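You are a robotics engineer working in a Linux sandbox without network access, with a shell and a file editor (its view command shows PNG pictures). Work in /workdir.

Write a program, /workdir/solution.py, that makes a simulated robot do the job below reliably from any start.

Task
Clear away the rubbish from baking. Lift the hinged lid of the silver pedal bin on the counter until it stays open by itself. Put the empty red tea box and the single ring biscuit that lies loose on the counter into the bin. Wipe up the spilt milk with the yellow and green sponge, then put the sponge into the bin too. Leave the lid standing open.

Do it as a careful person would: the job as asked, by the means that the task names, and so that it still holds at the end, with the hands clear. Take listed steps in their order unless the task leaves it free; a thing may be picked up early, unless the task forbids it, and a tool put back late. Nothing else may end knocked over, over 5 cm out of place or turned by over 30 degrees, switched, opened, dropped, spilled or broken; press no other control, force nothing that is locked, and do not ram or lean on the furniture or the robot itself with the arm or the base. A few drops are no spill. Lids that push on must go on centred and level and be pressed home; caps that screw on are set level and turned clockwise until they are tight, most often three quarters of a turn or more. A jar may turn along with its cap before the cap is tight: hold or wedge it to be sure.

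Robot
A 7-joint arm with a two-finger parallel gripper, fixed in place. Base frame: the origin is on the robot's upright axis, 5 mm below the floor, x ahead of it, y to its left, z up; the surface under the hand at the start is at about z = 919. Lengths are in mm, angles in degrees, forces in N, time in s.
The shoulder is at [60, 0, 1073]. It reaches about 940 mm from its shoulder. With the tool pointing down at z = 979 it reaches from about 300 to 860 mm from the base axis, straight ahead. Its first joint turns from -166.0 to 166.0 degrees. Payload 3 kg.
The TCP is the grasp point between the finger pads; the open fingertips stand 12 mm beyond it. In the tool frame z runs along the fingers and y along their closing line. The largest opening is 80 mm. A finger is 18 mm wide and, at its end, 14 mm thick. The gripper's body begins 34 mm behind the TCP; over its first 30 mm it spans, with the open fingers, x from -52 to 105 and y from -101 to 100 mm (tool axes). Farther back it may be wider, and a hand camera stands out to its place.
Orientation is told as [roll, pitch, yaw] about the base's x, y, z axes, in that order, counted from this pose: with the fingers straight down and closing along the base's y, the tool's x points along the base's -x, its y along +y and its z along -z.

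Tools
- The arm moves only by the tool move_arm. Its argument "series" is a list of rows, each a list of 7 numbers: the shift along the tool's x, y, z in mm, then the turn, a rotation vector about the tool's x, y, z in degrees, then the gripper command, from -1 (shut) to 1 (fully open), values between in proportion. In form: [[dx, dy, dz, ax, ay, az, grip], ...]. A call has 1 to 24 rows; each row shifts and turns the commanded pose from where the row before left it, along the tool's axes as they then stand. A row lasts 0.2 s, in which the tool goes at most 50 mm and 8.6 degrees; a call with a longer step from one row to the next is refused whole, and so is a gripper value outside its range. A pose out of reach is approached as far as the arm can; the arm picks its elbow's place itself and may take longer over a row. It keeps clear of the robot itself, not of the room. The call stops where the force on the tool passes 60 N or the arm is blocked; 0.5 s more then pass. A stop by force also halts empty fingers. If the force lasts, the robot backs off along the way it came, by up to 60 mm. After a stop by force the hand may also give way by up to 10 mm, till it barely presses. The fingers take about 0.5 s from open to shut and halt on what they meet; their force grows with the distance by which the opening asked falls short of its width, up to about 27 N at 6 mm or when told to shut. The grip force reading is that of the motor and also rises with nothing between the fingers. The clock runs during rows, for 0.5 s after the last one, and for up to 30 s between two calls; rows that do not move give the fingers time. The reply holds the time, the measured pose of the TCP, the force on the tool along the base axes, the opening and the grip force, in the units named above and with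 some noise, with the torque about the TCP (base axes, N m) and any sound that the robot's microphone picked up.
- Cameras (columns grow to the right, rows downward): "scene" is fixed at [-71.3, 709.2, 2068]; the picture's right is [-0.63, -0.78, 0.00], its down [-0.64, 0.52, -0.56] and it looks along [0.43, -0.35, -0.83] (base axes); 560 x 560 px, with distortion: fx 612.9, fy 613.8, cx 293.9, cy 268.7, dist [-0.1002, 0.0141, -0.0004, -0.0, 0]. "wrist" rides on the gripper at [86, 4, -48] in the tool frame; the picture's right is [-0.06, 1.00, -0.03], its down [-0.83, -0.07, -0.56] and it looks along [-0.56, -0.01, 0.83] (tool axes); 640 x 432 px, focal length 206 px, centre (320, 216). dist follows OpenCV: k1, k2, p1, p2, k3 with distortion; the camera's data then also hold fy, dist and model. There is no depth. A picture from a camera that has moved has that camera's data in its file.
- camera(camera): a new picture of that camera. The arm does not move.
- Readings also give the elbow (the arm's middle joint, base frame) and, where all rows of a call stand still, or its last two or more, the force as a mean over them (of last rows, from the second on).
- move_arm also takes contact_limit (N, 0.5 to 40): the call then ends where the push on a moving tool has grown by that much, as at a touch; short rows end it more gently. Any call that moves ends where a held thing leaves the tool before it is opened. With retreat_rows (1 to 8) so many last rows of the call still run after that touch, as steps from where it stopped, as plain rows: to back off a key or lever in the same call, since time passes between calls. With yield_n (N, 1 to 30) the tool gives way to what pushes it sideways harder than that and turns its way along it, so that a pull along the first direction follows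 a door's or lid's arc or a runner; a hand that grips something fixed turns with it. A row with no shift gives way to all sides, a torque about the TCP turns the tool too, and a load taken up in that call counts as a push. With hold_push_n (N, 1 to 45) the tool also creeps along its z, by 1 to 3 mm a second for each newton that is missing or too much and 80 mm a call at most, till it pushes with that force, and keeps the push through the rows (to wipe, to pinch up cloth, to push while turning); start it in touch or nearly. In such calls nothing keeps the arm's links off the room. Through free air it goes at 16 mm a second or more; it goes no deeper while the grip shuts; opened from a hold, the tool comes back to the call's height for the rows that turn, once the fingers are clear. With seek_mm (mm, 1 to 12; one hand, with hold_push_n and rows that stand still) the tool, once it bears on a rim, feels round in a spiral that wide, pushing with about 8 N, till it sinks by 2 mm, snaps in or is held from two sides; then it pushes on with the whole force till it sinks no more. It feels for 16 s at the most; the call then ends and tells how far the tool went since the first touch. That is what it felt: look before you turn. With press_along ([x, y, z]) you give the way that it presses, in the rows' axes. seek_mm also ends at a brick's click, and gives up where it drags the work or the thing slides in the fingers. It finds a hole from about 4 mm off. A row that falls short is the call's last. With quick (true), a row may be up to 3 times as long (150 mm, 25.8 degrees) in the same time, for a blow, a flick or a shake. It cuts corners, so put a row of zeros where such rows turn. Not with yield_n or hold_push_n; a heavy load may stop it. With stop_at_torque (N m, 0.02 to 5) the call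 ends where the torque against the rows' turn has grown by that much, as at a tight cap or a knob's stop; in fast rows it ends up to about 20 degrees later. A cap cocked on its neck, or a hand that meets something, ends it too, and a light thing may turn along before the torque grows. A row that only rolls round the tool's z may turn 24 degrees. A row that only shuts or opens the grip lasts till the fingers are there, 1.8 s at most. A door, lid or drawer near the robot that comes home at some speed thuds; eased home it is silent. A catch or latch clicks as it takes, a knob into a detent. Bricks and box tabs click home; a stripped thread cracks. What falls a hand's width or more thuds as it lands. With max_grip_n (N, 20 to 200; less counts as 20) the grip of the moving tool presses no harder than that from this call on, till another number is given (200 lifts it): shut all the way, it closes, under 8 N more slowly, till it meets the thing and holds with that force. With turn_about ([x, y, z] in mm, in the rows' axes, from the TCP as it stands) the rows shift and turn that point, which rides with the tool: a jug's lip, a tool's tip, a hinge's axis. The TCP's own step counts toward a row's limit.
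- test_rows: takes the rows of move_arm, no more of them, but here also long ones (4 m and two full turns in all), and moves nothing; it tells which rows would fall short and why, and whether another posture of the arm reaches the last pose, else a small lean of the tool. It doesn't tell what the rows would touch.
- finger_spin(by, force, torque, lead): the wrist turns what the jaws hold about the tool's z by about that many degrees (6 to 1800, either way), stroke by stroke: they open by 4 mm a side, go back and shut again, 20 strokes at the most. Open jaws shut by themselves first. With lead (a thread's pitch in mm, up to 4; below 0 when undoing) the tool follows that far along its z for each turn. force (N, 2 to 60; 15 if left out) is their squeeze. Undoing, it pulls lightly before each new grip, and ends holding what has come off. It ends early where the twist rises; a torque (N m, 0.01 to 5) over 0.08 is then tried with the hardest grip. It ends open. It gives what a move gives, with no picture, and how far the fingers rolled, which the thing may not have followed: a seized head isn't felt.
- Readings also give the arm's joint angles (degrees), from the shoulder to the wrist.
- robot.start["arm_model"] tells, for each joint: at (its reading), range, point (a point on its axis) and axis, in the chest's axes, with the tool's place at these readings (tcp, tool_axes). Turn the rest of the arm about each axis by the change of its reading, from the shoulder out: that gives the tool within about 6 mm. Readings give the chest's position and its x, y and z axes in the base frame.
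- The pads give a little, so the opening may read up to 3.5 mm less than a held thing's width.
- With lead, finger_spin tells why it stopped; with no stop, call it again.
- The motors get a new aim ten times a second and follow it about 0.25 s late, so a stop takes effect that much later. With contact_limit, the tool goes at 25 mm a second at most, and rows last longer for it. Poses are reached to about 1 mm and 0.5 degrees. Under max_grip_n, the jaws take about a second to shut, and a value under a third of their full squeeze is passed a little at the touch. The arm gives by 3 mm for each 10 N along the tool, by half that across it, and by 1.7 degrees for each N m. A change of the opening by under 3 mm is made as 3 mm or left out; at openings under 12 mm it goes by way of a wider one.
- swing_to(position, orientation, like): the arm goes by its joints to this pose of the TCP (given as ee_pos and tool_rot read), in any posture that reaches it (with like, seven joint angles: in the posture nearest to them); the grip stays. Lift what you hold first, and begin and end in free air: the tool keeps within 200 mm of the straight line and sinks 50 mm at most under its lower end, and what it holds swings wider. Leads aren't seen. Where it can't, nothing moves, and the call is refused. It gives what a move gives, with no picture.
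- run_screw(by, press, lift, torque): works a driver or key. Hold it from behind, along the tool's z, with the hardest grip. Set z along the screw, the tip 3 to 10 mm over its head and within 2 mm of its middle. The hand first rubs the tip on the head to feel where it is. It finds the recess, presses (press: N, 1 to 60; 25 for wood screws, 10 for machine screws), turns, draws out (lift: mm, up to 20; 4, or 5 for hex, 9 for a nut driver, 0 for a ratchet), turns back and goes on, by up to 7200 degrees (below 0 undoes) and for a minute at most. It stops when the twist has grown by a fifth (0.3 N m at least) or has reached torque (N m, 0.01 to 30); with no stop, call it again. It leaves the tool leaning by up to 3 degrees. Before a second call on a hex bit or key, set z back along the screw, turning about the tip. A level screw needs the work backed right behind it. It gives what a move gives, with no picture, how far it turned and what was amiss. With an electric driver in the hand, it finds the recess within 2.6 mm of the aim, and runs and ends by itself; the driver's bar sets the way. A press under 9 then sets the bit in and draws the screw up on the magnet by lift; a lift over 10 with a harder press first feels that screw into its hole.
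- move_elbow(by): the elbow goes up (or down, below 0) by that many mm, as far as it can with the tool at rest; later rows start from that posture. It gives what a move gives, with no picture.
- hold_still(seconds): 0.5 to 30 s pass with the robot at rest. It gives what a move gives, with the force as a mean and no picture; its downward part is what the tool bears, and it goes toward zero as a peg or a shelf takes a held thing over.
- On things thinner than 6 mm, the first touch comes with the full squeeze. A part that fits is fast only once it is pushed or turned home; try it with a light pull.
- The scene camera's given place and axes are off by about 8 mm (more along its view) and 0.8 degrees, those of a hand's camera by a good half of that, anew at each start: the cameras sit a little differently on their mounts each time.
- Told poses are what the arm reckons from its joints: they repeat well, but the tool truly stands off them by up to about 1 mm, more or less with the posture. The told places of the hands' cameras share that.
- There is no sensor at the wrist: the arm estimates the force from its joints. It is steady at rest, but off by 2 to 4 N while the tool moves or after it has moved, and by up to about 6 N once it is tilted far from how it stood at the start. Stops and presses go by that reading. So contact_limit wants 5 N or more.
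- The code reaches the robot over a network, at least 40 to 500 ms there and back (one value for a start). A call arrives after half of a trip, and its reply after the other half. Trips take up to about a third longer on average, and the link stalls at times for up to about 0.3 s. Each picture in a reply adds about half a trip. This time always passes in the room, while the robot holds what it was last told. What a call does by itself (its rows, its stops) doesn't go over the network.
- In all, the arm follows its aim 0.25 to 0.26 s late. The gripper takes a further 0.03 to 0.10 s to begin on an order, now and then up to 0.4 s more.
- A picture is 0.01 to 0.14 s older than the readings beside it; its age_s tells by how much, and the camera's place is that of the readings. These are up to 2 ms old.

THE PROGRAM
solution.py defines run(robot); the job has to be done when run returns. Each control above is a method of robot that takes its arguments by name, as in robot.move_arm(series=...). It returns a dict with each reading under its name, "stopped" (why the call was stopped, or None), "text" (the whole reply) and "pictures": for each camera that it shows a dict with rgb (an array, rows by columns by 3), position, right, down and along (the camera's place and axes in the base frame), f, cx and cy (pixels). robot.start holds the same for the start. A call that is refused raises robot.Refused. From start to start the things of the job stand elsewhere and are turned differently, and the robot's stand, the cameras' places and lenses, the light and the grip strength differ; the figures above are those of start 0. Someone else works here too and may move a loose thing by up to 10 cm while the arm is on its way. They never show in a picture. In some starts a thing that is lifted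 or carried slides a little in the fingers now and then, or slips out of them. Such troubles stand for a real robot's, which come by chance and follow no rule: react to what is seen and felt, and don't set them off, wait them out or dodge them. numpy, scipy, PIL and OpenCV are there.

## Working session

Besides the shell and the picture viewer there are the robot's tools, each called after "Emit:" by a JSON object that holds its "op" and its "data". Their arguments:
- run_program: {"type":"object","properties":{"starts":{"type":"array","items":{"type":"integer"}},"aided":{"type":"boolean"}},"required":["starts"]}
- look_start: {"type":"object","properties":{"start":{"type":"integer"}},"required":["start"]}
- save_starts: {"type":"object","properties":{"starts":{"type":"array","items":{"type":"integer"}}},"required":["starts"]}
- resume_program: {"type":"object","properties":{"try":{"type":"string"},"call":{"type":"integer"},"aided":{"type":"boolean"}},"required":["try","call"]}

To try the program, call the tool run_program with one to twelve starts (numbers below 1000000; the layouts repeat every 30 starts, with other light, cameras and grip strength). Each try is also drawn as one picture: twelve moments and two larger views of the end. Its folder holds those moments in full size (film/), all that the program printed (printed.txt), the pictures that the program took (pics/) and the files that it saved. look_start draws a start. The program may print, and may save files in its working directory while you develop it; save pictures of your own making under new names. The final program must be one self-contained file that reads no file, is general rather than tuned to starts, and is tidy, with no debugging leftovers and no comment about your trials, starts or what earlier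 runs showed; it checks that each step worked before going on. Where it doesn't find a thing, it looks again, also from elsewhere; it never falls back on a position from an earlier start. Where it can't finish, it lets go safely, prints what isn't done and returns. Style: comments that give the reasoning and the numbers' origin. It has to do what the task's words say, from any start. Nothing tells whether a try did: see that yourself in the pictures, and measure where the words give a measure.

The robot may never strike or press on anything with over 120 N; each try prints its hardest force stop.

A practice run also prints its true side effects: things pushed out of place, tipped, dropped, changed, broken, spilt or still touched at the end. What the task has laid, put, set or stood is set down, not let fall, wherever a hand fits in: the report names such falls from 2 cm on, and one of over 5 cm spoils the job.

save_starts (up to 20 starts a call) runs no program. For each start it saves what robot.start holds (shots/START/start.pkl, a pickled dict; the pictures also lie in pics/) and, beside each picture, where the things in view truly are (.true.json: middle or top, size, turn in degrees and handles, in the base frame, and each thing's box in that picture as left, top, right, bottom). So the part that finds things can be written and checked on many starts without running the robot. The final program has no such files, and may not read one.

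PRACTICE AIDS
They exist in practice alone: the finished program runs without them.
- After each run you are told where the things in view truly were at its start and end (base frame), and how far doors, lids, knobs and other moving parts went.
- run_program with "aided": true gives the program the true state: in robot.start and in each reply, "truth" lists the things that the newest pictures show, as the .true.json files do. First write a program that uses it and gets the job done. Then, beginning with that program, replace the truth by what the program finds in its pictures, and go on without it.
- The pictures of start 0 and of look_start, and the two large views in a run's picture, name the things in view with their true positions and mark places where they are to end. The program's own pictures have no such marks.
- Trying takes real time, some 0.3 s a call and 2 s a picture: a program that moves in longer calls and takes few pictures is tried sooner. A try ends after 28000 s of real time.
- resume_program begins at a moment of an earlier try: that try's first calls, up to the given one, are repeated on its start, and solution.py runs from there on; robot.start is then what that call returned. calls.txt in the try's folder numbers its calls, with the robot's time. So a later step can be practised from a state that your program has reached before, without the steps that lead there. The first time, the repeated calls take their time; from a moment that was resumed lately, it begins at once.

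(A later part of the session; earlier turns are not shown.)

```bash
cd /workdir && cat src/70_job.py src/95_debug.py
```

```text
# --------------------------------------------------------------------- the job

class Job:
    """The steps of the job. Each raises Trouble if it did not work, and can be begun again."""

    def __init__(self, robot):
        self.pilot = pilot = Pilot(robot)
        self.arm, self.room, self.mount = pilot.arm, pilot.room, pilot.mount
        self.shoulder = pilot.body.shoulder
        self.middle = self.shoulder + 350 * heading(15.0)   # of what the arm can reach
        self.milk = None
        self.sizes = {}
        self.binned = set()
        self.arcs = itertools.cycle([np.arange(-60.0, 91, 30), np.arange(105.0, -76, -30)])
        self.taken_at = None   # the grip in which the load was taken

    # ---- looking

    def sweep(self):
        """Views of the whole counter from an arc 120 mm above the shut bin;
        each sweep looks from between the places of the one before."""
        views = []
        # On a plain circle, the counter's height could not be told from the camera's place.
        for azimuth, (out, yaw) in zip(next(self.arcs), itertools.cycle(((-45, 15), (45, 15), (-45, -15), (45, -15)))):
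            poses = [(self.shoulder + (radius + out) * heading(azimuth) + 350 * UP, attitude(azimuth + yaw, -12))
                     for radius in (420, 360, 300)]
            self.pilot.travel(poses[np.argmax(np.minimum(self.pilot.clearance(poses), 40))])
            views.append(self.pilot.look())
        return views

    def past_bin(self, view):
        """The view without the bin, whose steel mirrors the things round it."""
        return view.without(self.room.bin.corners())

    def of_counter(self, view):
        """The view without anything that is known to stand on the counter."""
        return self.past_bin(view).without(*[thing.corners(4) for thing in self.room.things.values()])

    def take_stock(self, views):
        """Measure the counter in these views and find the rubbish and the milk on it."""
        room = self.room
        clear = [self.past_bin(view) for view in views]
        room.things, self.sizes = {}, {}
        for name in (BOX, SPONGE):
            self.spot(name, clear, self.shoulder, 1000)
        room.counter = Counter(clear, self.middle, room.things.values())
        self.spot(BISCUIT, clear, self.shoulder, 1000)
        spots = lattice(*[range(-804, 805, 12)] * 2) + room.bin.foot[:2]
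        room.bowl = find_bowl(clear, spots[(room.counter.inside(spots) > 0)
                                           & (flat_distance(spots, room.bin.foot) > 240)])
        self.milk = find_milk([self.of_counter(view) for view in views], room, self.shoulder)

    def survey(self):
        """Find the bin, the bowl, the rubbish and the milk, and how the camera truly sits."""
        room, mount = self.room, self.mount
        if room.bin is None:
            self.arm.move([raised(self.arm.pose, max(self.shoulder[2] + 340 - self.arm.place[2], 0))])
        far = self.sweep()
        mount.balance(far)
        mount.calibrate(far, self.middle, 800)
        spots = lattice(*[range(-848, 849, 16)] * 2)
        room.bin = find_bin(far, spots[np.abs(np.linalg.norm(spots, axis=1) - 620) < 220] + self.shoulder[:2])
        self.take_stock(far)
        # From one height and lean, a camera that sits higher looks like a counter that
        # lies lower. Closer views at other slants settle it, and show the milk free of glare.
        target = self.milk.mean(axis=0) if self.milk is not None else self.free_spots(self.middle)[0]
        near = [self.pilot.look_at(target, yaw, slant) for yaw, slant in ((70, 25), (0, 40), (-70, 15), (0, -15))]
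        mount.calibrate([self.past_bin(view) for view in far + near], self.middle, 800)
        room.bin = find_bin(far, room.bin.foot[None, :2])
        self.take_stock(far + near)
        DEBUG('mount', mount.shift, mount.twist, mount.counter)
        DEBUG_BIN(room.bin)
        missing = [name for name in (BOX, BISCUIT, SPONGE) if name not in room.things] + ["milk"] * (self.milk is None)
        if missing:
            raise Trouble("not seen: " + ", ".join(missing))

    def bin_has_moved(self, view):
        """Find the bin again near its last place. If it stands elsewhere, note that."""
        room, old = self.room, self.room.bin
        spots = lattice(*[range(-120, 121, 12)] * 2) + old.foot[:2]
        found = find_bin([view], spots, old)
        DEBUG_BIN(found)
        # One view is good to about 4 mm, the many of the first survey to 1 mm.
        if flat_distance(found.foot, old.foot) < 7:
            return False
        room.bin = found
        for name in self.binned & set(room.things):
            room.things[name] = room.things[name].held_from(old.pose).seen_from(found.pose)
        return True

    def spot(self, name, views, near, within, base=None):
        """Find a thing in these views, on the counter or the level base, and note it in the room."""
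        room = self.room
        base = self.mount.counter if base is None else base
        if name == BISCUIT:
            def allowed(places):
                # Biscuits that are kept on a plate or in the bowl have no bare counter round them.
                return (flat_distance(places, near) < within) & (
                    (base > self.mount.counter) | room.counter.amid_bare(places))
            thing = find_ring(views, near, within, base, allowed)
        else:
            thing = find_block(views, name, near, within, base, self.sizes.get(name), room.things.get(name))
        if thing is not None:
            room.things[name] = thing
            self.sizes.setdefault(name, thing.size)
        DEBUG_THING(name, thing)
        return thing

    def find(self, name):
        """Look for a thing where it was last, then in the bin, then all over the counter.
        Gives a close view of it, or None if it is in the bin."""
        room = self.room
        for sweeps_left in (2, 1, 0):
            if name in room.things:
                foot = room.things[name].centre * FLAT + self.mount.counter * UP
                if flat_distance(foot, room.bin.foot) > BIN_INSIDE:
                    view = self.past_bin(self.pilot.look_at(foot + 30 * UP, distance=330))
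                    if self.spot(name, [view], foot, 300):
                        return view
                if flat_distance(foot, room.bin.foot) < 2 * BIN_RADIUS and self.find_in_bin(name):
                    self.binned.add(name)
                    return None
                del room.things[name]
            if sweeps_left:
                self.spot(name, [self.past_bin(view) for view in self.sweep()], self.shoulder, 1000)
        raise Trouble("it is not seen")

    def find_in_bin(self, name, views=None):
        """Find a thing on the bin's floor or on what is in there."""
        bin_ = self.room.bin
        views = views or [self.pilot.look_at(bin_.foot + 100 * UP, slant=slant, distance=350) for slant in (0, 12)]
        views = [view.through(bin_.foot + BIN_INSIDE * heading(np.arange(0.0, 360, 10)) + BIN_RIM * UP)
                 if view.place[2] > bin_.foot[2] + BIN_RIM + 60 else view for view in views]
        levels = [self.room.things[other].top[2] for other in self.binned - {name} if other in self.room.things]
        return any(self.spot(name, views, bin_.foot, 100, base)
                   for base in sorted(levels, reverse=True) + [bin_.foot[2] + BIN_FLOOR])

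    # ---- the lid

    def lid_ways(self):
        """Ways for the shut fingers from before the tab, under it, and up along its arc."""
        bin_ = self.room.bin
        askew = (bearing(bin_.foot - self.shoulder) - bin_.facing + 180) % 360 - 180
        # The fingertips' upper corner runs 5 mm outside the lid's edge, under the tab.
        radius = HINGE[0] + BIN_RADIUS + 7.5
        for last, lean, swing, share in itertools.product((90, 86, 82), (48, 55, 65), (22, 32, 42), (0, 0.5)):
            way = []
            for angle in np.linspace(-6, last, 25):
                done = max(angle, 0) / last
                axes = attitude(bin_.facing + share * done * askew, lean + swing * done)
                way.append((bin_.hinge + radius * bin_.along_lid(angle) - axes @ [-9, 0, TIP], axes))
            before, after = [(place - distance * bin_.back, axes)
                             for (place, axes), distance in ((way[0], 50), (way[-1], 80))]
            yield 10 * (90 - last) + abs(lean - 55) + swing / 5 + 10 * share, last, [before, *way, after]

    def look_at_bin(self):
        """Look at the bin from its front and note the lid's angle and the bin's place."""
        bin_ = self.room.bin
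        view = self.pilot.look_at(bin_.foot + 260 * UP - 60 * bin_.back, slant=38, distance=380)
        bin_.lid = find_lid(view, bin_)
        if self.bin_has_moved(view):
            self.room.bin.lid = find_lid(view, self.room.bin)

    def open_lid(self):
        pilot, arm = self.pilot, self.arm
        self.look_at_bin()
        if self.room.bin.lid >= LID_STAYS:
            return
        arm.jaws(0)
        costs, angles, ways = zip(*self.lid_ways())
        costs = costs + tightness(pilot.least_clearance(ways, without=["lid"], touching=["bin"]), 3, 8)
        if np.isinf(costs.min()):
            raise Trouble("the lid's tab is out of reach")
        before, under, *arc, after = ways[np.argmin(costs)]
        DEBUG('lid way', angles[np.argmin(costs)], costs.min())
        pilot.travel(before)
        if not arm.follow([under], step=5, contact_limit=8):
            arm.move([before])
            raise Trouble("the fingers met something on their way under the tab")
        # The lid takes a few newtons; much more would shove the bin.
        if not arm.follow(arc, step=20, contact_limit=20):
            passed = int(np.argmin([np.linalg.norm(place - arm.place) for place, _ in arc]))
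            arm.move([*arc[:passed][::-1], under, before], step=10)
            raise Trouble("the lid did not go all the way")
        self.room.bin.lid = angles[np.argmin(costs)]
        arm.move([after], step=20)
        arm.jaws(OPEN)
        self.look_at_bin()
        if self.room.bin.lid < LID_STAYS:
            raise Trouble("the lid is not seen standing open")

    # ---- taking things

    def free_spots(self, near, name=None):
        """Places on the bare counter with room to set a thing down, the handiest first."""
        room = self.room
        spots = lattice(*[range(-720, 721, 30)] * 2, [self.mount.counter]) + self.shoulder * FLAT
        spare = np.min([room.counter.bare_round(spots) + 20, room.counter.inside(spots),
                        room.distance(spots, ["counter", name]), room.bin.distance(spots) - 80], axis=0)
        if self.milk is not None:
            spare = np.minimum(spare, flat_distance(spots[:, None], self.milk[::5]).min(axis=1))
        cost = (tightness(spare, 55, 130) + flat_distance(spots, near) / 10
                + ((flat_distance(spots, self.shoulder) - 560) / 40) ** 2)
        chosen = []
        while len(chosen) < 6 and np.isfinite(cost.min()):
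            chosen.append(spots[np.argmin(cost)])
            cost[flat_distance(spots, chosen[-1]) < 70] = np.inf
        if not chosen:
            raise Trouble("no free place is seen on the counter")
        return chosen

    def grip_costs(self, name, grips):
        """Cost of coming in to, or leaving, each of these grips with open jaws."""
        ways = [[backed_off(grip, distance) for distance in (0, 35, STAND_OFF)] for grip in grips]
        pilot = self.pilot
        costs = (tightness(pilot.least_clearance(ways, opening=OPEN, without=[name, "counter"]), 6, 35)
                 + pilot.effort(grips) + (lean_of(grips) / 20) ** 2)
        return costs + tightness(pilot.clearance(grips, without=[name], touching=["counter"]), 8, 12)

    def plan_grip(self, thing):
        """The best grip, and None if it is the final one, else the pose in which to set
        the thing down so that it lies readier or where a final grip has room."""
        grips = final_grips(thing)
        costs = self.grip_costs(thing.name, grips) if grips else [np.inf]
        if min(costs) < 80:
            return grips[np.argmin(costs)], None
        grips = all_grips(thing)
        if not grips:
            raise Trouble("as it lies, it is too wide for the jaws")
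        costs = self.grip_costs(thing.name, grips)
        options = []
        spots = self.free_spots(thing.centre)
        for index in np.argsort(costs)[:min(np.isfinite(costs).sum(), 8)]:
            place, axes = grips[index]
            for tip, spin in itertools.product((0, -90, 90), range(0, 360, 30)):
                change = turn(UP, spin) @ turn(axes[:, 1], tip)
                turned = Thing(thing.name, thing.centre, change @ thing.axes, thing.size)
                if tip and (readiness(turned) <= readiness(thing) or (change @ axes)[2, 2] > 0.01):
                    continue
                for rank, spot in enumerate(spots):
                    down = spot + turned.height / 2 * UP + change @ (place - thing.centre), change @ axes
                    options.append((costs[index] + 3 * rank - 300 * readiness(turned), grips[index], down))
        if options:
            costs, grips, downs = zip(*options)
            costs = costs + self.grip_costs(thing.name, downs)
            if np.isfinite(costs.min()):
                DEBUG('plan', costs.min(), lean_of([grips[np.argmin(costs)], downs[np.argmin(costs)]]), downs[np.argmin(costs)][0])
                return grips[np.argmin(costs)], downs[np.argmin(costs)]
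        raise Trouble("there is no room for the hand to take it")

    def approach(self, name, earlier):
        """Bring the hand over a thing that the earlier view shows, and look again. Gives
        what plan_grip gives, set right by both views, or None if the thing has been moved."""
        before = self.room.things[name]
        aim, down = self.plan_grip(before)
        self.pilot.travel(backed_off(aim, STAND_OFF))
        view = self.past_bin(self.pilot.look())
        if not before.lies_as(self.spot(name, [view], before.centre, 150)):
            return None
        thing = self.spot(name, [earlier, view], before.centre, 15) or before
        return min(all_grips(thing) if down else final_grips(thing), key=lambda grip: apart(grip, aim)), down

    def pick_up(self, name, grip):
        pilot, arm, thing = self.pilot, self.arm, self.room.things[name]
        above = backed_off(grip, STAND_OFF)
        arm.move([above], step=20)
        if arm.follow([grip], step=5, contact_limit=6):
            arm.jaws(0)
            # The sponge is squeezed to under half its width; the others keep theirs.
            width = np.abs(grip[1][:, 1] @ thing.axes).argmax()
            DEBUG('gripped', name, arm.width, arm.reply['grasp_force'], thing.size[width])
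            if (0.3 if name == SPONGE else 0.8) < arm.width / thing.size[width] < 1.2:
                pilot.load, self.taken_at = self.room.things.pop(name).held_from(arm.pose), grip
                arm.move([raised(grip, 15), raised(backed_off(grip, 25), 20)], step=15)
                DEBUG_LOOK(pilot)
                return
        arm.jaws(OPEN)
        arm.move([above], step=20)
        raise Trouble("the fingers did not close round it")

    def let_go(self):
        """Open the jaws, and note where the load then is."""
        load, self.pilot.load = self.pilot.load, None
        if load is not None:
            self.room.things[load.name] = load.seen_from(self.arm.pose)
        self.arm.jaws(OPEN)

    def set_down(self, down):
        """Lower the load until the counter is felt, let go and back away."""
        self.pilot.travel(raised(down, 35))
        if self.arm.follow([raised(down, 10)], step=5, contact_limit=6):
            self.arm.follow([raised(down, -10)], step=1.5, contact_limit=5)
        DEBUG('down', self.arm.place - down[0])
        self.let_go()
        self.arm.move([backed_off(self.arm.pose, STAND_OFF)], step=20)

    def take(self, name):
        """Get a thing into its final grip; False if it turns out to be in the bin."""
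        if self.pilot.load is not None:
            return True
        for _ in range(8):
            view = self.find(name)
            if view is None:
                return False
            plan = self.approach(name, view)
            if plan is not None:
                grip, down = plan
                self.pick_up(name, grip)
                if down is None:
                    return True
                self.set_down(down)
        raise Trouble("it does not come to lie so that it can be taken")

    # ---- into the bin

    def landing(self):
        """Where the next thing is to lie: on the highest of what is in the bin."""
        tops = [platform(thing) for name, thing in self.room.things.items() if name in self.binned]
        return max(tops + [self.room.bin.foot + BIN_FLOOR * UP], key=lambda top: top[2])

    def release_pose(self):
        """The pose in the bin that brings the load closest over its landing."""
        pilot, load, bin_, landing = self.pilot, self.pilot.load, self.room.bin, self.landing()
        azimuth = bearing(bin_.foot - self.shoulder)

        def poses(rows):
            tilts = Rotation.from_rotvec(np.c_[rows[:, 4:], 0 * rows[:, 0]], degrees=True).as_matrix()
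            return list(zip(rows[:, :3], tilts @ turn(UP, rows[:, 3]) @ DOWN))

        def score(rows):
            places, axes = stacked(poses(rows))
            middles = places + axes @ load.centre
            gap = middles[:, 2] - load.height / 2 - landing[2] - 2
            spare = pilot.clearance(poses(rows), opening=OPEN, touching=self.binned)
            return -(gap ** 2 / np.where(gap > 0, 20, 0.5) + (flat_distance(middles, landing) / 2) ** 2
                     + np.sum((rows[:, 4:] / 1.5) ** 2, axis=1) + 30 * np.maximum(5 - spare, 0)
                     + ((rows[:, 3] - azimuth - 30) / 50) ** 2)
        # A box that is let go aslant would topple.
        tilt = 0 if load.name == BOX else 3
        row, _ = max((climb(score, [*(bin_.foot + 12 * heading(yaw) + 220 * UP), yaw, 0, 0],
                            [4, 4, 6, 10, tilt, tilt], 4) for yaw in azimuth + np.arange(-90, 181, 45)),
                     key=lambda fit: fit[1])
        DEBUG('release', row - [*bin_.foot, azimuth, 0, 0], 'landing', landing - bin_.foot, _)
        return poses(row[None])[0]

    def way_in(self, release):
        """Stations from beside the bin, over its rim, to just inside its mouth.

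        That high up the arm is too short to hold the hand upright: it comes in
        with the fingers leaning outward and rights them as it sinks.
        """
        bin_, (place, axes) = self.room.bin, release
        azimuth = bearing(bin_.foot - self.shoulder)
        over = place * FLAT + (bin_.foot[2] + BIN_RIM) * UP
        hang = self.pilot.load.centre[2] + self.pilot.load.height / 2
        options = []
        for lean, extra, short, last_lean, aside in itertools.product(
                (0, 15, 30, 45, 60), (30, 55), (0, 0.6), (0, 10, 20), (-45, 0)):
            cos, sin, _ = heading(float(lean))
            slanted, nearly_upright = turn(heading(azimuth - 90), np.array([lean, min(lean, last_lean)])) @ axes
            high = over + (hang * cos + 30 * sin + extra) * UP - short * hang * sin * heading(azimuth)
            stations = [(high - 190 * heading(azimuth - aside), slanted), (high, slanted),
                        (over + 30 * UP, nearly_upright), (over - 45 * UP, axes)]
            options.append((lean / 5 + extra / 10 + last_lean / 5 + aside / 10, stations))
        costs, ways = zip(*options)
        outer = self.pilot.least_clearance([way[:1] + straight(way[0], way[1:3], 20) for way in ways])
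        inner = self.pilot.least_clearance([straight(way[2], way[3:], 15) for way in ways], touching=self.binned)
        costs = costs + tightness(outer, 8, 25) + tightness(inner, 2, 6)
        if np.isinf(costs.min()):
            raise Trouble("no way into the bin is in reach")
        DEBUG('way in', costs.min(), outer[np.argmin(costs)], inner[np.argmin(costs)], lean_of(ways[np.argmin(costs)]))
        return ways[np.argmin(costs)]

    def put_in_bin(self):
        """Lower the load into the bin, let go, and see where it has come to lie."""
        pilot, arm, name = self.pilot, self.arm, self.pilot.load.name
        for _ in range(3):
            release = self.release_pose()
            beside, high, mouth, inside = self.way_in(release)
            pilot.travel(beside)
            if not self.bin_has_moved(pilot.look()):
                break
        else:
            raise Trouble("the bin is seen somewhere else each time")
        way_out, views = [beside], []
        try:
            for station in (high, mouth):
                arm.move([station], step=22)
                way_out.append(station)
            DEBUG_LOOK(pilot)
            if arm.follow([inside], step=5, contact_limit=6):
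                way_out.append(inside)
                arm.follow([release], step=5, contact_limit=6)
            if arm.place[2] > release[0][2] + 25:
                raise Trouble("the hand met something on its way into the bin")
            DEBUG_LOOK(pilot)
            self.let_go()
            self.binned.add(name)
            way_out.append(raised(arm.pose, 40))
        except Slipped:
            self.let_go()
            raise
        finally:
            for station in reversed(way_out):
                arm.move([station], step=18)
                if station is inside or station is mouth:
                    views.append(pilot.look())
        # Let go so far below the rim, it is in the bin even if it has rolled out of sight.
        if not self.find_in_bin(name, views):
            del self.room.things[name]

    def throw_away(self, name):
        if name not in self.binned and self.take(name):
            self.put_in_bin()

    # ---- the milk

    def strokes(self):
        """Poses to and fro over the milk, along the sponge's length, in lanes half its width apart."""
        load = self.pilot.load
        level = self.mount.counter + load.centre[2] + load.height / 2
        options = []
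        for yaw, beyond in itertools.product(range(0, 360, 15), (20, 5, -10, -25)):
            along, across, _ = (self.milk @ turn(UP, yaw)).T
            ends = (along.min() + along.max()) / 2 + np.array([-1, 1]) * max(np.ptp(along) / 2 + beyond, 25)
            spread = max(np.ptp(across) - 24, 0)
            lanes = (across.min() + across.max()) / 2 + np.linspace(-0.5, 0.5, int(spread / 30) + 2) * spread
            way = [(turn(UP, yaw) @ [end, lane, level], attitude(yaw))
                   for number, lane in enumerate(lanes) for end in ends[::(-1) ** number]]
            options.append((4 * len(lanes) - beyond, way))
        costs, ways = zip(*options)
        spare = self.pilot.least_clearance([straight(raised(way[0], 60), way + [raised(way[-1], 40)], 30)
                                            for way in ways], without=["counter"])
        costs = costs + tightness(spare, 8, 30) + self.pilot.effort([way[0] for way in ways])
        if np.isinf(costs.min()):
            raise Trouble("there is no room for the hand over the milk")
        DEBUG('strokes', costs.min(), spare[np.argmin(costs)], len(ways[np.argmin(costs)]))
        return ways[np.argmin(costs)]

    def wipe(self):
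        pilot, arm = self.pilot, self.arm
        if self.milk is None:
            raise Trouble("no milk is seen")
        if not self.take(SPONGE):
            raise Trouble("the sponge has fallen into the bin")
        for _ in range(4):
            first, *rest = self.strokes()
            pilot.travel(raised(first, 40))
            arm.follow([raised(first, -3)], step=3, contact_limit=5)
            DEBUG('touch', arm.place - first[0], arm.reply['wrist_force'])
            wiped = arm.follow(rest, step=12, hold_push_n=5)
            DEBUG('wiped', arm.place - rest[-1][0], arm.reply['wrist_force'], arm.width)
            arm.move([raised(arm.pose, 40)], step=15)
            middle = self.milk.mean(axis=0)
            views = [self.of_counter(pilot.look_at(middle, yaw, slant, 260)) for yaw, slant in ((40, 20), (0, -10), (-30, 25))]
            left = find_traces(views, self.room.counter, self.milk)
            if wiped and left is None:
                return
            self.milk = self.milk if left is None else left
        raise Trouble("some milk is still seen")

    # ---- after trouble

    def recover(self, trouble):
        """Leave the hand empty and open; what it still holds goes back where it was taken."""
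        if self.pilot.load is not None and not isinstance(trouble, Slipped):
            try:
                self.set_down(self.taken_at)
            except Trouble as more:
                print(f"  trouble: {more}")
        self.let_go()

    def attempt(self, step, tries=6):
        """Run a step until it works; gives its last trouble if it never does."""
        for _ in range(tries):
            try:
                return step()
            except Trouble as trouble:
                print(f"  trouble: {trouble}")
                last = trouble
                self.recover(trouble)
        return last


def run(robot):
    job = Job(robot)
    steps = [("look round", job.survey),
             ("open the lid", job.open_lid),
             ("put the tea box into the bin", lambda: job.throw_away(BOX)),
             ("put the biscuit into the bin", lambda: job.throw_away(BISCUIT)),
             ("wipe up the milk", job.wipe),
             ("put the sponge into the bin", lambda: job.throw_away(SPONGE)),
             ("leave the lid open", job.open_lid)]
    for title, step in steps:
        trouble = job.attempt(step)
        print(f"NOT DONE: {title}: {trouble}" if trouble else f"done: {title}")
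        DEBUG('time', job.arm.reply['time'], time.process_time())
        if trouble:
            return


def run(robot, inner=run):
    import traceback
    try:
        inner(robot)
    except Exception as e:
        LOG(traceback.format_exc())
        print('CRASH trouble ' + repr(e)[:100])
```

```bash
cd /workdir && cat src/40_bin.py src/45_things.py
```

```text
# --------------------------------------------------------- finding bin and bowl

class Bin:
    """The pedal bin: foot is the middle of its base, back points from tab to hinge."""

    def __init__(self, foot, facing, lid=0.0):
        self.foot, self.facing, self.lid = foot, facing, lid
        self.back = heading(facing)
        self.pose = foot, turn(UP, facing)
        self.hinge = foot + HINGE[0] * self.back + HINGE[1] * UP

    def along_lid(self, degrees):
        """Direction from the hinge to the tab with the lid open so far."""
        angle = np.radians(np.asarray(degrees, float))[..., None]
        return -self.back * np.cos(angle) + UP * np.sin(angle)

    def corners(self):
        ring = (BIN_RADIUS + 6) * heading(np.arange(0.0, 360, 15))
        return self.foot + np.vstack([ring + h * UP for h in np.linspace(0, LID_TOP - 10, 6)])

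    def _local(self, points):
        return np.moveaxis((points - self.foot) @ turn(UP, self.facing), -1, 0)

    def distance(self, points):
        """Distance from the hollow body and the pedal."""
        back, side, up = self._local(points)
        wall = box_distance([(BIN_RADIUS - BIN_INSIDE) / 2, BIN_RIM],
                            np.hypot(back, side) - (BIN_RADIUS + BIN_INSIDE) / 2, up)
        inner, outer, half, top = PEDAL
        return np.minimum(wall, box_distance([(outer - inner) / 2, half, top], back + (outer + inner) / 2, side, up))

    def lid_distance(self, points):
        """Distance from the lid, taken as a thick disc, and from its tab."""
        back, side, up = self._local(points - self.hinge + self.foot)
        cos, sin, _ = heading(self.lid)
        out, over = up * sin - back * cos - HINGE[0], up * cos + back * sin
        thick = (LID_TOP - HINGE[1]) / 2
        inner, outer, half, _ = TAB
        return np.minimum(box_distance([BIN_RADIUS, thick], np.hypot(out, side), over - thick),
                          box_distance([(outer - inner) / 2, half, 4], out - (outer + inner) / 2, side, over))


def ring_edges(view, centres, radius, sigma, side=0):
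    """Edge clearness round level circles; side 1 keeps the near part, -1 the far part."""
    out = heading(np.arange(0.0, 360, 7.5))
    places = centres[:, None] + np.reshape(radius, (-1, 1, 1)) * out
    clear, seen = view.edges(places, np.cross(UP, out), sigma)
    keep = side * dot(view.place - places, out) >= 0
    return clear * keep, seen * keep


def plate_edges(view, feet, facings, plate, sigma):
    """Edge clearness along the front and both ends of the tab or the pedal."""
    inner, outer, half, top = plate
    front, across = -heading(facings)[:, None], heading(facings + 90)[:, None]
    spots = np.vstack([lattice([outer], np.linspace(9 - half, half - 9, 8), [0], [1]),
                       lattice(np.linspace(inner, outer - 7, 6), [-half, half], [1], [0])]).T[:, :, None]
    return view.edges(feet[:, None] + top * UP + spots[0] * front + spots[1] * across,
                      spots[2] * front + spots[3] * across, sigma)


def mean_clearness(parts, at_least):
    """Mean over the edge points in sight; fewer than at_least count as missing edges."""
    clear = sum(c.sum(axis=1) for c, _ in parts)
    return clear / np.maximum(sum(s.sum(axis=1) for _, s in parts), at_least)


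def bin_score(views, rows, sigma, shut):
    """How well the pictures show a bin at rows of (x, y): its rings and its flanks."""
    feet = np.c_[rows[:, :2], np.full(len(rows), views[0].mount.counter)]
    # (radius, height, side): the lower edge of the dark ring, the top of the
    # dark base, and either the lid's edge or the mouth.
    rings = [(BIN_RADIUS, BIN_RIM - 10, 1), (BIN_WALL, 22, 1)]
    if shut:
        rings += [(BIN_RADIUS, BIN_RIM + 2, 1), (BIN_RADIUS, BIN_RIM + 9, -1)]
    else:
        rings += [(BIN_INSIDE, BIN_RIM - 1, 0), (BIN_RADIUS, BIN_RIM - 2, -1)]
    parts = []
    for view in views:
        parts += [ring_edges(view, feet + height * UP, radius, sigma, side) for radius, height, side in rings]
        to_camera = (view.place - feet) * FLAT
        graze = np.degrees(np.arccos(np.minimum(BIN_WALL / np.linalg.norm(to_camera, axis=1), 1)))
        for side in (-1, 1):
            flank = feet + BIN_WALL * heading(bearing(to_camera) + side * graze)
            parts.append(view.edges(flank[:, None] + np.linspace(30, 320, 12)[:, None] * UP, UP, sigma))
    return mean_clearness(parts, 40 * len(views))


def best_fit(score, rows, steps, tries=4):
    """Try all rows on blurred edges, then climb from the best few on sharp ones."""
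    values = score(rows, 2.5)
    fits = []
    for _ in range(tries):
        guess = rows[np.argmax(values)]
        values[flat_distance(rows, guess) < 8 * steps[0]] = 0
        fits.append(climb(lambda near: score(near, 1.0), guess, steps, 4))
    return max(fits, key=lambda fit: fit[1])


def find_bin(views, spots, last=None):
    """The bin, sought at these (x, y). Its lid stands as it last did, at first shut."""
    shut = last is None or last.lid == 0
    xy, clearness = best_fit(lambda rows, sigma: bin_score(views, rows, sigma, shut), spots, [5, 5])
    foot = np.array([*xy, views[0].mount.counter])
    # Tab and pedal tell which way it faces; from behind they would not be in reach.
    facings = bearing(foot) + np.arange(-90, 90, 0.5) if shut else last.facing + np.arange(-25, 25, 0.5)
    feet = np.tile(foot, (len(facings), 1))
    values = mean_clearness([plate_edges(view, feet, facings, plate, 1.0) for view in views
                             for plate in ((TAB, PEDAL) if shut else (PEDAL,))], 10 * len(views))
    DEBUG('bin', xy, clearness, values.max())
    if clearness < 0.2:
        raise Trouble("the bin is not seen")
    return Bin(foot, facings[np.argmax(ndimage.gaussian_filter1d(values, 1.5))], 0.0 if shut else last.lid)


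def find_lid(view, bin_):
    """The lid's angle. It rests only shut or nearly upright; then the mouth is dark."""
    mouth = bin_.foot + 0.8 * BIN_INSIDE * heading(np.arange(0.0, 360, 20)) + BIN_RIM * UP
    shade = view.rgb.mean(axis=2)
    inside = shade[view.through(mouth).open > 0]
    if len(inside) < 500:
        raise Trouble("the top of the bin is not in sight")
    DEBUG('mouth', np.median(inside), np.median(shade))
    if np.median(inside) > 0.5 * np.median(shade):
        return 0.0
    angles = np.arange(65.0, 100)
    along, across = bin_.along_lid(angles)[:, None], np.cross(UP, bin_.back)
    cos, sin, _ = heading(np.arange(-160.0, 161, 5)).T[:, :, None]
    places = bin_.hinge + HINGE[0] * along + BIN_RADIUS * (cos * along + sin * across)
    values = mean_clearness([view.edges(places, cos * across - sin * along, 1.5)], 25)
    DEBUG('lid', angles[np.argmax(values)], values.max(), values[::5])
    return angles[np.argmax(values)] if values.max() > 0.3 else max(bin_.lid, LID_STAYS)


def find_bowl(views, spots):
    """Middle and radius of the glass bowl's rim, the one thing in the way that
    has no colour of its own; None if no such ring is seen. It is about 255 mm
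    wide and 100 mm high, with a lip 15 mm broad."""
    counter = views[0].mount.counter

    def score(rows, sigma):
        centres = np.c_[rows[:, :2], counter + 0.78 * rows[:, 2]]
        return mean_clearness([ring_edges(view, centres, rows[:, 2] - inward, sigma)
                               for view in views for inward in (0, 15)], 50 * len(views))
    best, clearness = best_fit(lambda rows, sigma: score(rows, 0.7 * sigma),
                               np.c_[spots, np.full(len(spots), 128)], [5, 5, 3])
    DEBUG('bowl', best, clearness)
    return best if clearness > 0.15 else None


# ------------------------------------------------- finding rubbish and milk

def log_ratio(rgb, first, second):
    return np.log((rgb[..., first] + 5) / (rgb[..., second] + 5))


def redness(rgb):
    """The box's print is over twice as red as green or blue; red granite stays under that."""
    return np.clip((np.minimum(log_ratio(rgb, 0, 1), log_ratio(rgb, 0, 2)) - 0.6) / 0.25, 0, 1)


def greenness(rgb):
    """The scourer's green lies about 0.55 over its red and 0.4 over its blue (log)."""
    return np.clip((np.minimum(log_ratio(rgb, 1, 0), 1.5 * log_ratio(rgb, 1, 2)) - 0.15) / 0.15, 0, 1)


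def greyness(rgb):
    """The box's labels and lining have no hue, and are lighter than the bin's inside."""
    hue = np.log((rgb.max(axis=-1) + 5) / (rgb.min(axis=-1) + 5))
    return np.clip((0.4 - hue) / 0.15, 0, 1) * np.clip((rgb.mean(axis=-1) - 45) / 25, 0, 1)


def yellowness(rgb):
    """The foam has as much green as red, unlike the stone, and little blue."""
    return np.clip(np.minimum(log_ratio(rgb, 1, 2) - 0.35, 0.2 - np.abs(log_ratio(rgb, 0, 1))) / 0.08, 0, 1)


class Thing:
    """A piece of rubbish as found: its middle, its own axes and its size along them."""

    def __init__(self, name, centre, axes, size):
        self.name, self.centre, self.axes, self.size = name, centre, axes, size
        self.upright = int(np.argmax(np.abs(axes[2])))
        self.height = size[self.upright]
        self.top = centre + UP * self.height / 2

    def corners(self, margin=0.0):
        return self.centre + lattice(*[[-1, 1]] * 3) * (self.size / 2 + margin) @ self.axes.T

    def distance(self, points):
        return box_distance(self.size / 2, *np.moveaxis((points - self.centre) @ self.axes, -1, 0))

    def lies_as(self, other):
        """Whether it lies as the other does, within what two views of it may differ by."""
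        return (other is not None and np.linalg.norm(self.centre - other.centre) < 11
                and np.abs(dot(self.axes.T, other.axes.T)).min() > np.cos(np.radians(7)))

    def balls(self):
        """Small balls all along its edges."""
        edge = lattice(np.linspace(-1, 1, 7), [-1, 1], [-1, 1])
        points = np.vstack([np.roll(edge, axis, axis=1) for axis in range(3)]) * (self.size / 2 - 3)
        return np.c_[self.centre + points @ self.axes.T, np.full(len(points), 5)]

    def held_from(self, pose):
        """The thing in the frame of a tool at this pose."""
        place, axes = pose
        return Thing(self.name, (self.centre - place) @ axes, axes.T @ self.axes, self.size)

    def seen_from(self, pose):
        """The held thing in the room, with the tool at this pose."""
        place, axes = pose
        return Thing(self.name, place + axes @ self.centre, axes @ self.axes, self.size)


class Looks:
    """What a block looks like, as points on its faces and edges, in shares of its half sizes.

    profile gives a corner of each of its level sections, from the foot up. Faces
    whose middles lie within the heights band have its telling colour, which hue
    and the first rule rate; the second rule rates the rest, and the ends' label.
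    """

    def __init__(self, size, profile, band, hue, rules, label=None):
        self.size, self.hue = np.array(size, float), np.array(hue, np.float32)
        self.rule, self.other_rule = rules
        rings = np.array(profile, float)[:, None] * [[1, 1, 1], [-1, 1, 1], [-1, -1, 1], [1, -1, 1]]
        faces = [rings[0, ::-1], rings[-1]] + [np.array([low[i - 1], low[i], high[i], high[i - 1]])
                                               for low, high in zip(rings, rings[1:]) for i in range(4)]
        coloured = [band[0] < face[:, 2].mean() < band[1] for face in faces]
        u, v = lattice(*[np.arange(0.125, 1, 0.25)] * 2).T
        self.spots = np.vstack([np.c_[(1 - u) * (1 - v), u * (1 - v), u * v, (1 - u) * v] @ face for face in faces])
        self.areas = np.repeat([self._area(face) / len(u) for face in faces], len(u), axis=0)
        self.coloured = np.repeat(coloured, len(u))
        # For each edge, taken either way: normal and colour of what lies to its left.
        left = {edge: (unit(self._area(face)), tinted)
                for face, tinted in zip(faces, coloured) for edge in self._edges(face)}
        if label is not None:
            self.coloured &= (np.abs(self.spots[:, 0]) < 0.9) | (self.spots[:, 2] > np.max(label, axis=0)[2])
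            for face in (np.array(label), np.array(label) * [-1, -1, 1]):
                for a, b in self._edges(face):
                    left[a, b], left[b, a] = ((unit(self._area(face)), tinted) for tinted in (False, True))
        marks = []
        for a, b in (edge for edge in left if edge[0] < edge[1]):
            run = np.subtract(b, a) * self.size / 2
            marks += [(point, unit(run), *left[a, b], *left[b, a])
                      for point in np.linspace(a, b, int(np.linalg.norm(run) / 14) + 3)[1:-1]]
        self.marks, self.runs, *self.beside = map(np.array, zip(*marks))

    @staticmethod
    def _edges(face):
        return zip(map(tuple, np.roll(face, 1, axis=0)), map(tuple, face))

    def _area(self, face):
        """The face's area as a vector that points outward."""
        a, b, c, d = face * self.size / 2
        return np.cross(c - a, d - b) / 2


BOX, BISCUIT, SPONGE = "tea box", "biscuit", "sponge"
# Shapes as measured in close pictures. The box bulges a little and is open:
# its top third is flaps that lean inward. The sponge's top quarter is the scourer.
LOOKS = {
    BOX: Looks([140, 66, 78], [[0.98, 0.93, -1], [0.98, 0.95, 0.24], [0.915, 0.78, 1.02]], (-2, 0.9),
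               [2, -1.3, -0.7], (redness, greyness),
               label=[[0.98, -0.84, -0.98], [0.98, 0.84, -0.98], [0.98, 0.84, 0.17], [0.98, -0.84, 0.17]]),
    SPONGE: Looks([91, 61, 32], [[1, 1, -1], [1, 1, 0.5], [1, 1, 1]], (0.5, 2), [-2, 2, 0], (greenness, yellowness)),
}
# As they lie at first, then as they may after a fall: on a side, upside down, on an end.
RESTS = [turn(axis, degrees).round() for axis, degrees in
         ((UP, 0), ([1, 0, 0], 90), ([1, 0, 0], 180), ([0, 1, 0], -90))]


def block_frames(looks, rest, rows, base):
    """Middles, axes and half sizes for rows of (x, y, yaw, length, height)."""
    axes = Rotation.from_euler("z", rows[:, 2:3], degrees=True).as_matrix() @ rest
    half = rows[:, [3, 3, 4]] * looks.size / looks.size[[0, 0, 2]] / 2
    return np.c_[rows[:, :2], base + half @ np.abs(rest[2])][:, None], axes, half[:, None]


def colour_score(views, looks, centres, axes, half):
    """Area in the pictures that has the block's colour where these blocks would
    show it, less a share of what disagrees; in units of a block's largest face."""
    places = centres + (looks.spots * half) @ np.swapaxes(axes, 1, 2)
    total, sights = 0.0, 0.0
    for view in views:
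        pixels = view.project(places)
        seen, tint = sample(view.open, pixels), sample(view.tint(looks.rule), pixels)
        other = sample(view.tint(looks.other_rule), pixels)
        shown = seen * np.maximum(dot(unit(view.place - places) @ axes, looks.areas), 0)
        total = total + np.sum(shown * np.where(looks.coloured, tint - 0.25, 0.5 * (other - 0.25 - tint)), axis=1)
        sights = sights + seen.mean(axis=1)
    growth = np.prod(2 * half[:, 0] / looks.size, axis=1) ** (2 / 3)
    return growth * total / np.maximum(sights, min(len(views), 2)) / (looks.size.prod() / looks.size.min())


def edge_score(views, looks, centres, axes, half, sigma):
    """Mean clearness of the blocks' outlines, and of the borders in sight between their colours."""
    places = centres + (looks.marks * half) @ np.swapaxes(axes, 1, 2)
    directions = looks.runs @ np.swapaxes(axes, 1, 2)
    left_normals, left_coloured, right_normals, right_coloured = looks.beside
    parts = []
    for view in views:
        to_camera = (view.place - places) @ axes
        left, right = dot(to_camera, left_normals) > 0, dot(to_camera, right_normals) > 0
        side = (left & left_coloured).astype(np.float32) - (right & right_coloured)
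        shows = (left ^ right) | (side != 0)
        clear, seen = view.edges(places, directions, sigma, side[..., None] * looks.hue)
        parts.append((clear * shows, seen * shows))
    return mean_clearness(parts, 30)


def colour_spots(views, looks, level):
    """Where the larger patches of the block's colour lie, taken to be at this level."""
    spots = []
    for view in views:
        mask = cv2.morphologyEx((view.tint(looks.rule) * view.open > 0.5).astype(np.uint8),
                                cv2.MORPH_CLOSE, np.ones((5, 5)))
        _, _, stats, middles = cv2.connectedComponentsWithStats(mask)
        for area, middle in zip(stats[1:, cv2.CC_STAT_AREA], middles[1:]):
            place = view.onto(middle, level)
            depth = (place - view.place) @ view.axes[:, 2]
            if area > 12 and np.linalg.norm(place - view.place) < 1100:
                spots.append((area * (depth / view.focal) ** 2, place))
    kept = []
    for area, place in sorted(spots, key=lambda spot: -spot[0]):
        if area > 250 and all(flat_distance(place, other) > 60 for other in kept):
            kept.append(place)
    return kept


def find_block(views, name, near, within, base, size=None, last=None):
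    """The box or the sponge resting on the level base, or None.

    Its colours give the rough place and the way it lies, its edges the rest.
    """
    looks = LOOKS[name]
    # Sizes vary by some percent; once seen, they are known to about one.
    usual, spread = (looks.size, 0.05) if size is None else (size, 0.008)
    sizes = usual[[0, 2]]
    fits = []
    for rest in RESTS:
        def by_colour(rows):
            return colour_score(views, looks, *block_frames(looks, rest, rows, base))

        def score(rows, sigma):
            oddness = np.sum(((rows[:, 3:] / sizes - 1) / spread) ** 2, axis=1)
            return (edge_score(views, looks, *block_frames(looks, rest, rows, base), sigma)
                    + 0.6 * by_colour(rows) - 0.003 * oddness - (flat_distance(rows, near) > within))
        spots = [spot for spot in colour_spots(views, looks, base + 0.7 * usual @ np.abs(rest[2]))
                 if flat_distance(spot, near) < within + 40][:3]
        starts = []
        if spots:
            around = lattice(*[range(-48, 49, 12)] * 2, range(0, 180 if rest[2, 2] else 360, 20), *sizes[:, None])
            rows = np.vstack([around + [*spot[:2], 0, 0, 0] for spot in spots])
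            rows = rows[np.argsort(-by_colour(rows))[:150]]
            starts += list(rows[np.argsort(-score(rows, 3.0))[:3]])
        # From straight above, the open box shows no red: also start from where it
        # was last. Either block looks the same after half a turn about its height.
        if last is not None:
            starts += [[*last.centre[:2], bearing(axes @ rest[0]), *sizes]
                       for axes in (last.axes, last.axes * [-1, -1, 1]) if axes[2] @ rest[2] > 0.9][:1]
        for row in starts:
            row, _ = climb(lambda close: score(close, 2.0), row, [4, 4, 4, *sizes * spread / 2], 2)
            row, value = climb(lambda close: score(close, 1.0), row, [1, 1, 1, *sizes * spread / 4], 2)
            centres, axes, half = block_frames(looks, rest, row[None], base)
            thing = Thing(name, centres[0, 0], axes[0], 2 * half[0, 0])
            # Seen square on, one way to lie looks much like another: in doubt it has not moved.
            if by_colour(row[None])[0] > 0.05:
                fits.append((value + 0.08 * thing.lies_as(last), thing))
    value, thing = max(fits, key=lambda fit: fit[0], default=(0, None))
    DEBUG(name, value, np.array([max([0] + [f[0] for f in fits if f[1].upright == r]) for r in (2, 1, 0)]))
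    return thing if value > 0.35 else None


def ring_colour_score(views, rows, base):
    """How much rows of (x, y, radius) look like an even tan ring that stands out
    from its surroundings on all sides and has a hole."""
    out = heading(np.arange(0.0, 360, 30))
    radius = rows[:, 2, None, None]
    feet = np.c_[rows[:, :2], np.full(len(rows), base)][:, None]
    places = np.concatenate([feet + radius * (0.66 * out + 0.45 * UP), feet + radius * (1.3 * out + 0.34 * UP),
                             feet + radius * 0.4 * UP], axis=1)
    total, sights = 0.0, 0.0
    for view in views:
        pixels = view.project(places)
        steep = flat_distance(feet[:, 0], view.place) < 1.5 * (view.place[2] - base)
        seen = (sample(view.open, pixels).min(axis=1) > 0.9) & steep
        shade = np.log(view.colours(pixels) + 15)
        ring, around, hole = shade[:, :12], shade[:, 12:24], shade[:, 24]
        mean = ring.mean(axis=1)
        # Tan: red about 0.2 over green, green about 0.38 over blue (log).
        off_tan = np.hypot(1.5 * (mean[:, 0] - mean[:, 1] - 0.2), mean[:, 1] - mean[:, 2] - 0.38)
        # Paler than the stone, or, where glare whitens the stone, yellower.
        step = ring - around
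        stands_out = np.sort(np.maximum(step.mean(axis=2), step[..., 0] - step[..., 2]), axis=1)[:, 2]
        hollow = np.abs(mean - hole).max(axis=1)
        value = (np.minimum(stands_out, 0.5) + 0.5 * np.minimum(hollow, 0.5)
                 - ring.std(axis=1).mean(axis=1) - 2 * np.maximum(off_tan - 0.15, 0))
        total, sights = total + seen * value, sights + seen
    return total / np.maximum(sights, min(len(views), 2))


def ring_edge_score(views, rows, base, sigma):
    """Mean clearness of the ring's outline, which each ray grazes beside its core circle."""
    out = heading(np.arange(0.0, 360, 12))
    tangent, radius = np.cross(UP, out), rows[:, 2, None, None]
    core = np.c_[rows[:, :2], np.full(len(rows), base)][:, None] + radius * (0.66 * out + 0.34 * UP)
    return mean_clearness([view.edges(core + 0.34 * radius * unit(np.cross(tangent, view.place - core)),
                                      tangent, sigma) for view in views], 25)


def find_ring(views, near, within, base, allowed=None):
    """The ring biscuit lying flat on the level base, or None.
    It is a torus about 48 mm across and a third as thick."""
    rows = lattice(*[np.arange(-within, within + 1, 6)] * 2, [24]) + [*near[:2], 0]
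    if allowed is not None:
        rows = rows[allowed(rows)]
    if not len(rows):
        return None
    values = ring_colour_score(views, rows, base)

    def score(close):
        return (ring_edge_score(views, close, base, 1.0) + ring_colour_score(views, close, base)
                - 0.01 * np.maximum(np.abs(close[:, 2] - 24) - 3, 0) ** 2)
    fits = []
    for _ in range(4):
        guess = rows[np.argmax(values)]
        values[flat_distance(rows, guess) < 30] = -1
        fits.append(climb(score, guess, [2, 2, 1], 3))
    row, value = max(fits, key=lambda fit: fit[1])
    DEBUG('ring', row, np.array([f[1] for f in fits]))
    if value < 0.6:
        return None
    return Thing(BISCUIT, np.array([*row[:2], base + 0.34 * row[2]]), np.eye(3), row[2] * np.array([2, 2, 0.68]))


class Counter:
    """The worktop from above: where its grain shows bare, and its outline."""

    def __init__(self, views, centre, things=()):
        self.plan = plan = Plan(centre, 1000, 2.5)
        maps = [view.grain(plan) for view in views]
        # Only what lies in the counter's plane shows the same grain in two views.
        alike, sights = 0.0, 0.0
        for (a, seen_a), (b, seen_b) in itertools.combinations(maps, 2):
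            both = seen_a & seen_b
            alike, sights = alike + a * b * both, sights + both
        level = blur(alike / np.maximum(sights, 2), 4) > 0.2
        # It is also bare under these things, and in the strip that they hide.
        for thing in things:
            level |= thing.distance(plan.places(thing.centre[2])) < 0.7 * thing.height
        labels, _ = ndimage.label(cv2.morphologyEx(level.astype(np.uint8), cv2.MORPH_OPEN, disc(14)))
        self.bare = labels == 1 + np.argmax(np.bincount(labels.ravel(), minlength=2)[1:])
        top = np.zeros(labels.shape, np.uint8)
        cv2.fillConvexPoly(top, cv2.convexHull(cv2.findNonZero(self.bare.astype(np.uint8))), 1)
        self._inside = plan.cell * (cv2.distanceTransform(top, cv2.DIST_L2, 5)
                                    - cv2.distanceTransform(1 - top, cv2.DIST_L2, 5))
        self._bare_round = plan.cell * cv2.distanceTransform(self.bare.astype(np.uint8), cv2.DIST_L2, 5)
        self._bare_share = blur(self.bare, 40 / plan.cell)

    def bare_round(self, places):
        """How far the counter is bare on all sides."""
        return sample(self._bare_round, self.plan.cells(places))

    def amid_bare(self, places):
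        return sample(self._bare_share, self.plan.cells(places)) > 0.15

    def inside(self, places):
        """Distance from the counter's edge; below 0 beyond it."""
        return sample(self._inside, self.plan.cells(places))


def disc(radius):
    return cv2.getStructuringElement(cv2.MORPH_ELLIPSE, (2 * radius + 1,) * 2)


def paleness(views, plan):
    """Blue over red (log) from above, and where it was seen: near 0 on milk, well
    below on the warm stone. Glare whitens the stone as well but moves with the
    camera, so each spot takes its value from the views that see it least pale."""
    layers = []
    for view in views:
        rgb, seen = view.from_above(plan)
        layers.append(np.where(seen, log_ratio(blur(rgb, 0.7), 2, 0), np.inf))
    layers = np.sort(layers, axis=0)
    count = np.isfinite(layers).sum(axis=0)
    value = np.take_along_axis(layers, (count // 4)[None], axis=0)[0]
    return np.where(count > 0, value, -2).astype(np.float32), count


def find_milk(views, room, shoulder):
    """Places (1 per 2.5 mm cell) of the puddle: an even, pale patch in the counter's
    plane with stone all round it."""
    counter, plan = room.counter, room.counter.plan
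    places = plan.places(views[0].mount.counter)
    pale, count = paleness(views, plan)
    stone = np.median(pale[counter.bare])
    usable = (count >= 2) & (counter.inside(places) > 0) & (flat_distance(places, shoulder) < 900)
    best, best_value = None, 0.0
    for share in (0.3, 0.45, 0.6):
        mask = cv2.morphologyEx(((pale > share * stone) & usable).astype(np.uint8), cv2.MORPH_OPEN, disc(2))
        number, labels, stats, _ = cv2.connectedComponentsWithStats(mask)
        for label in range(1, number):
            if not 1500 < stats[label, cv2.CC_STAT_AREA] * plan.cell ** 2 < 25000:
                continue
            patch = (labels == label).astype(np.uint8)
            core = cv2.erode(patch, disc(2)) > 0
            shore = cv2.dilate(patch, disc(4)) > cv2.dilate(patch, disc(2))
            if (usable[shore].mean() < 0.7 or counter.amid_bare(places[shore]).mean() < 0.7
                    or np.median(room.distance(places[core], ["counter"])) < -20):
                continue
            value = (np.median(pale[core]) - np.percentile(pale[shore], 80) - 3 * pale[core].std()) / -stone
            if share == 0.45: DEBUG('milk', places[core].mean(axis=0), patch.sum() * 6.25, value, stone, np.median(pale[core]))
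            if value > best_value:
                best, best_value = places[patch > 0], value
    return best if best_value > 0.2 else None


def find_traces(views, counter, milk):
    """Places in and round the puddle that are still as pale as milk, or None."""
    plan = Plan(milk.mean(axis=0), 150, 2.5)
    places = plan.places(views[0].mount.counter)
    pale, count = paleness(views, plan)
    stone = np.median(pale[count > 0])
    near = flat_distance(places[:, :, None], milk[::3]).min(axis=2) < 40
    left = cv2.morphologyEx(((pale > 0.45 * stone) & near).astype(np.uint8), cv2.MORPH_OPEN, np.ones((2, 2))) > 0
    DEBUG('traces', left.sum() * 6.25, stone, (count[near] > 1).mean())
    return places[left] if left.sum() * plan.cell ** 2 > 60 else None
```

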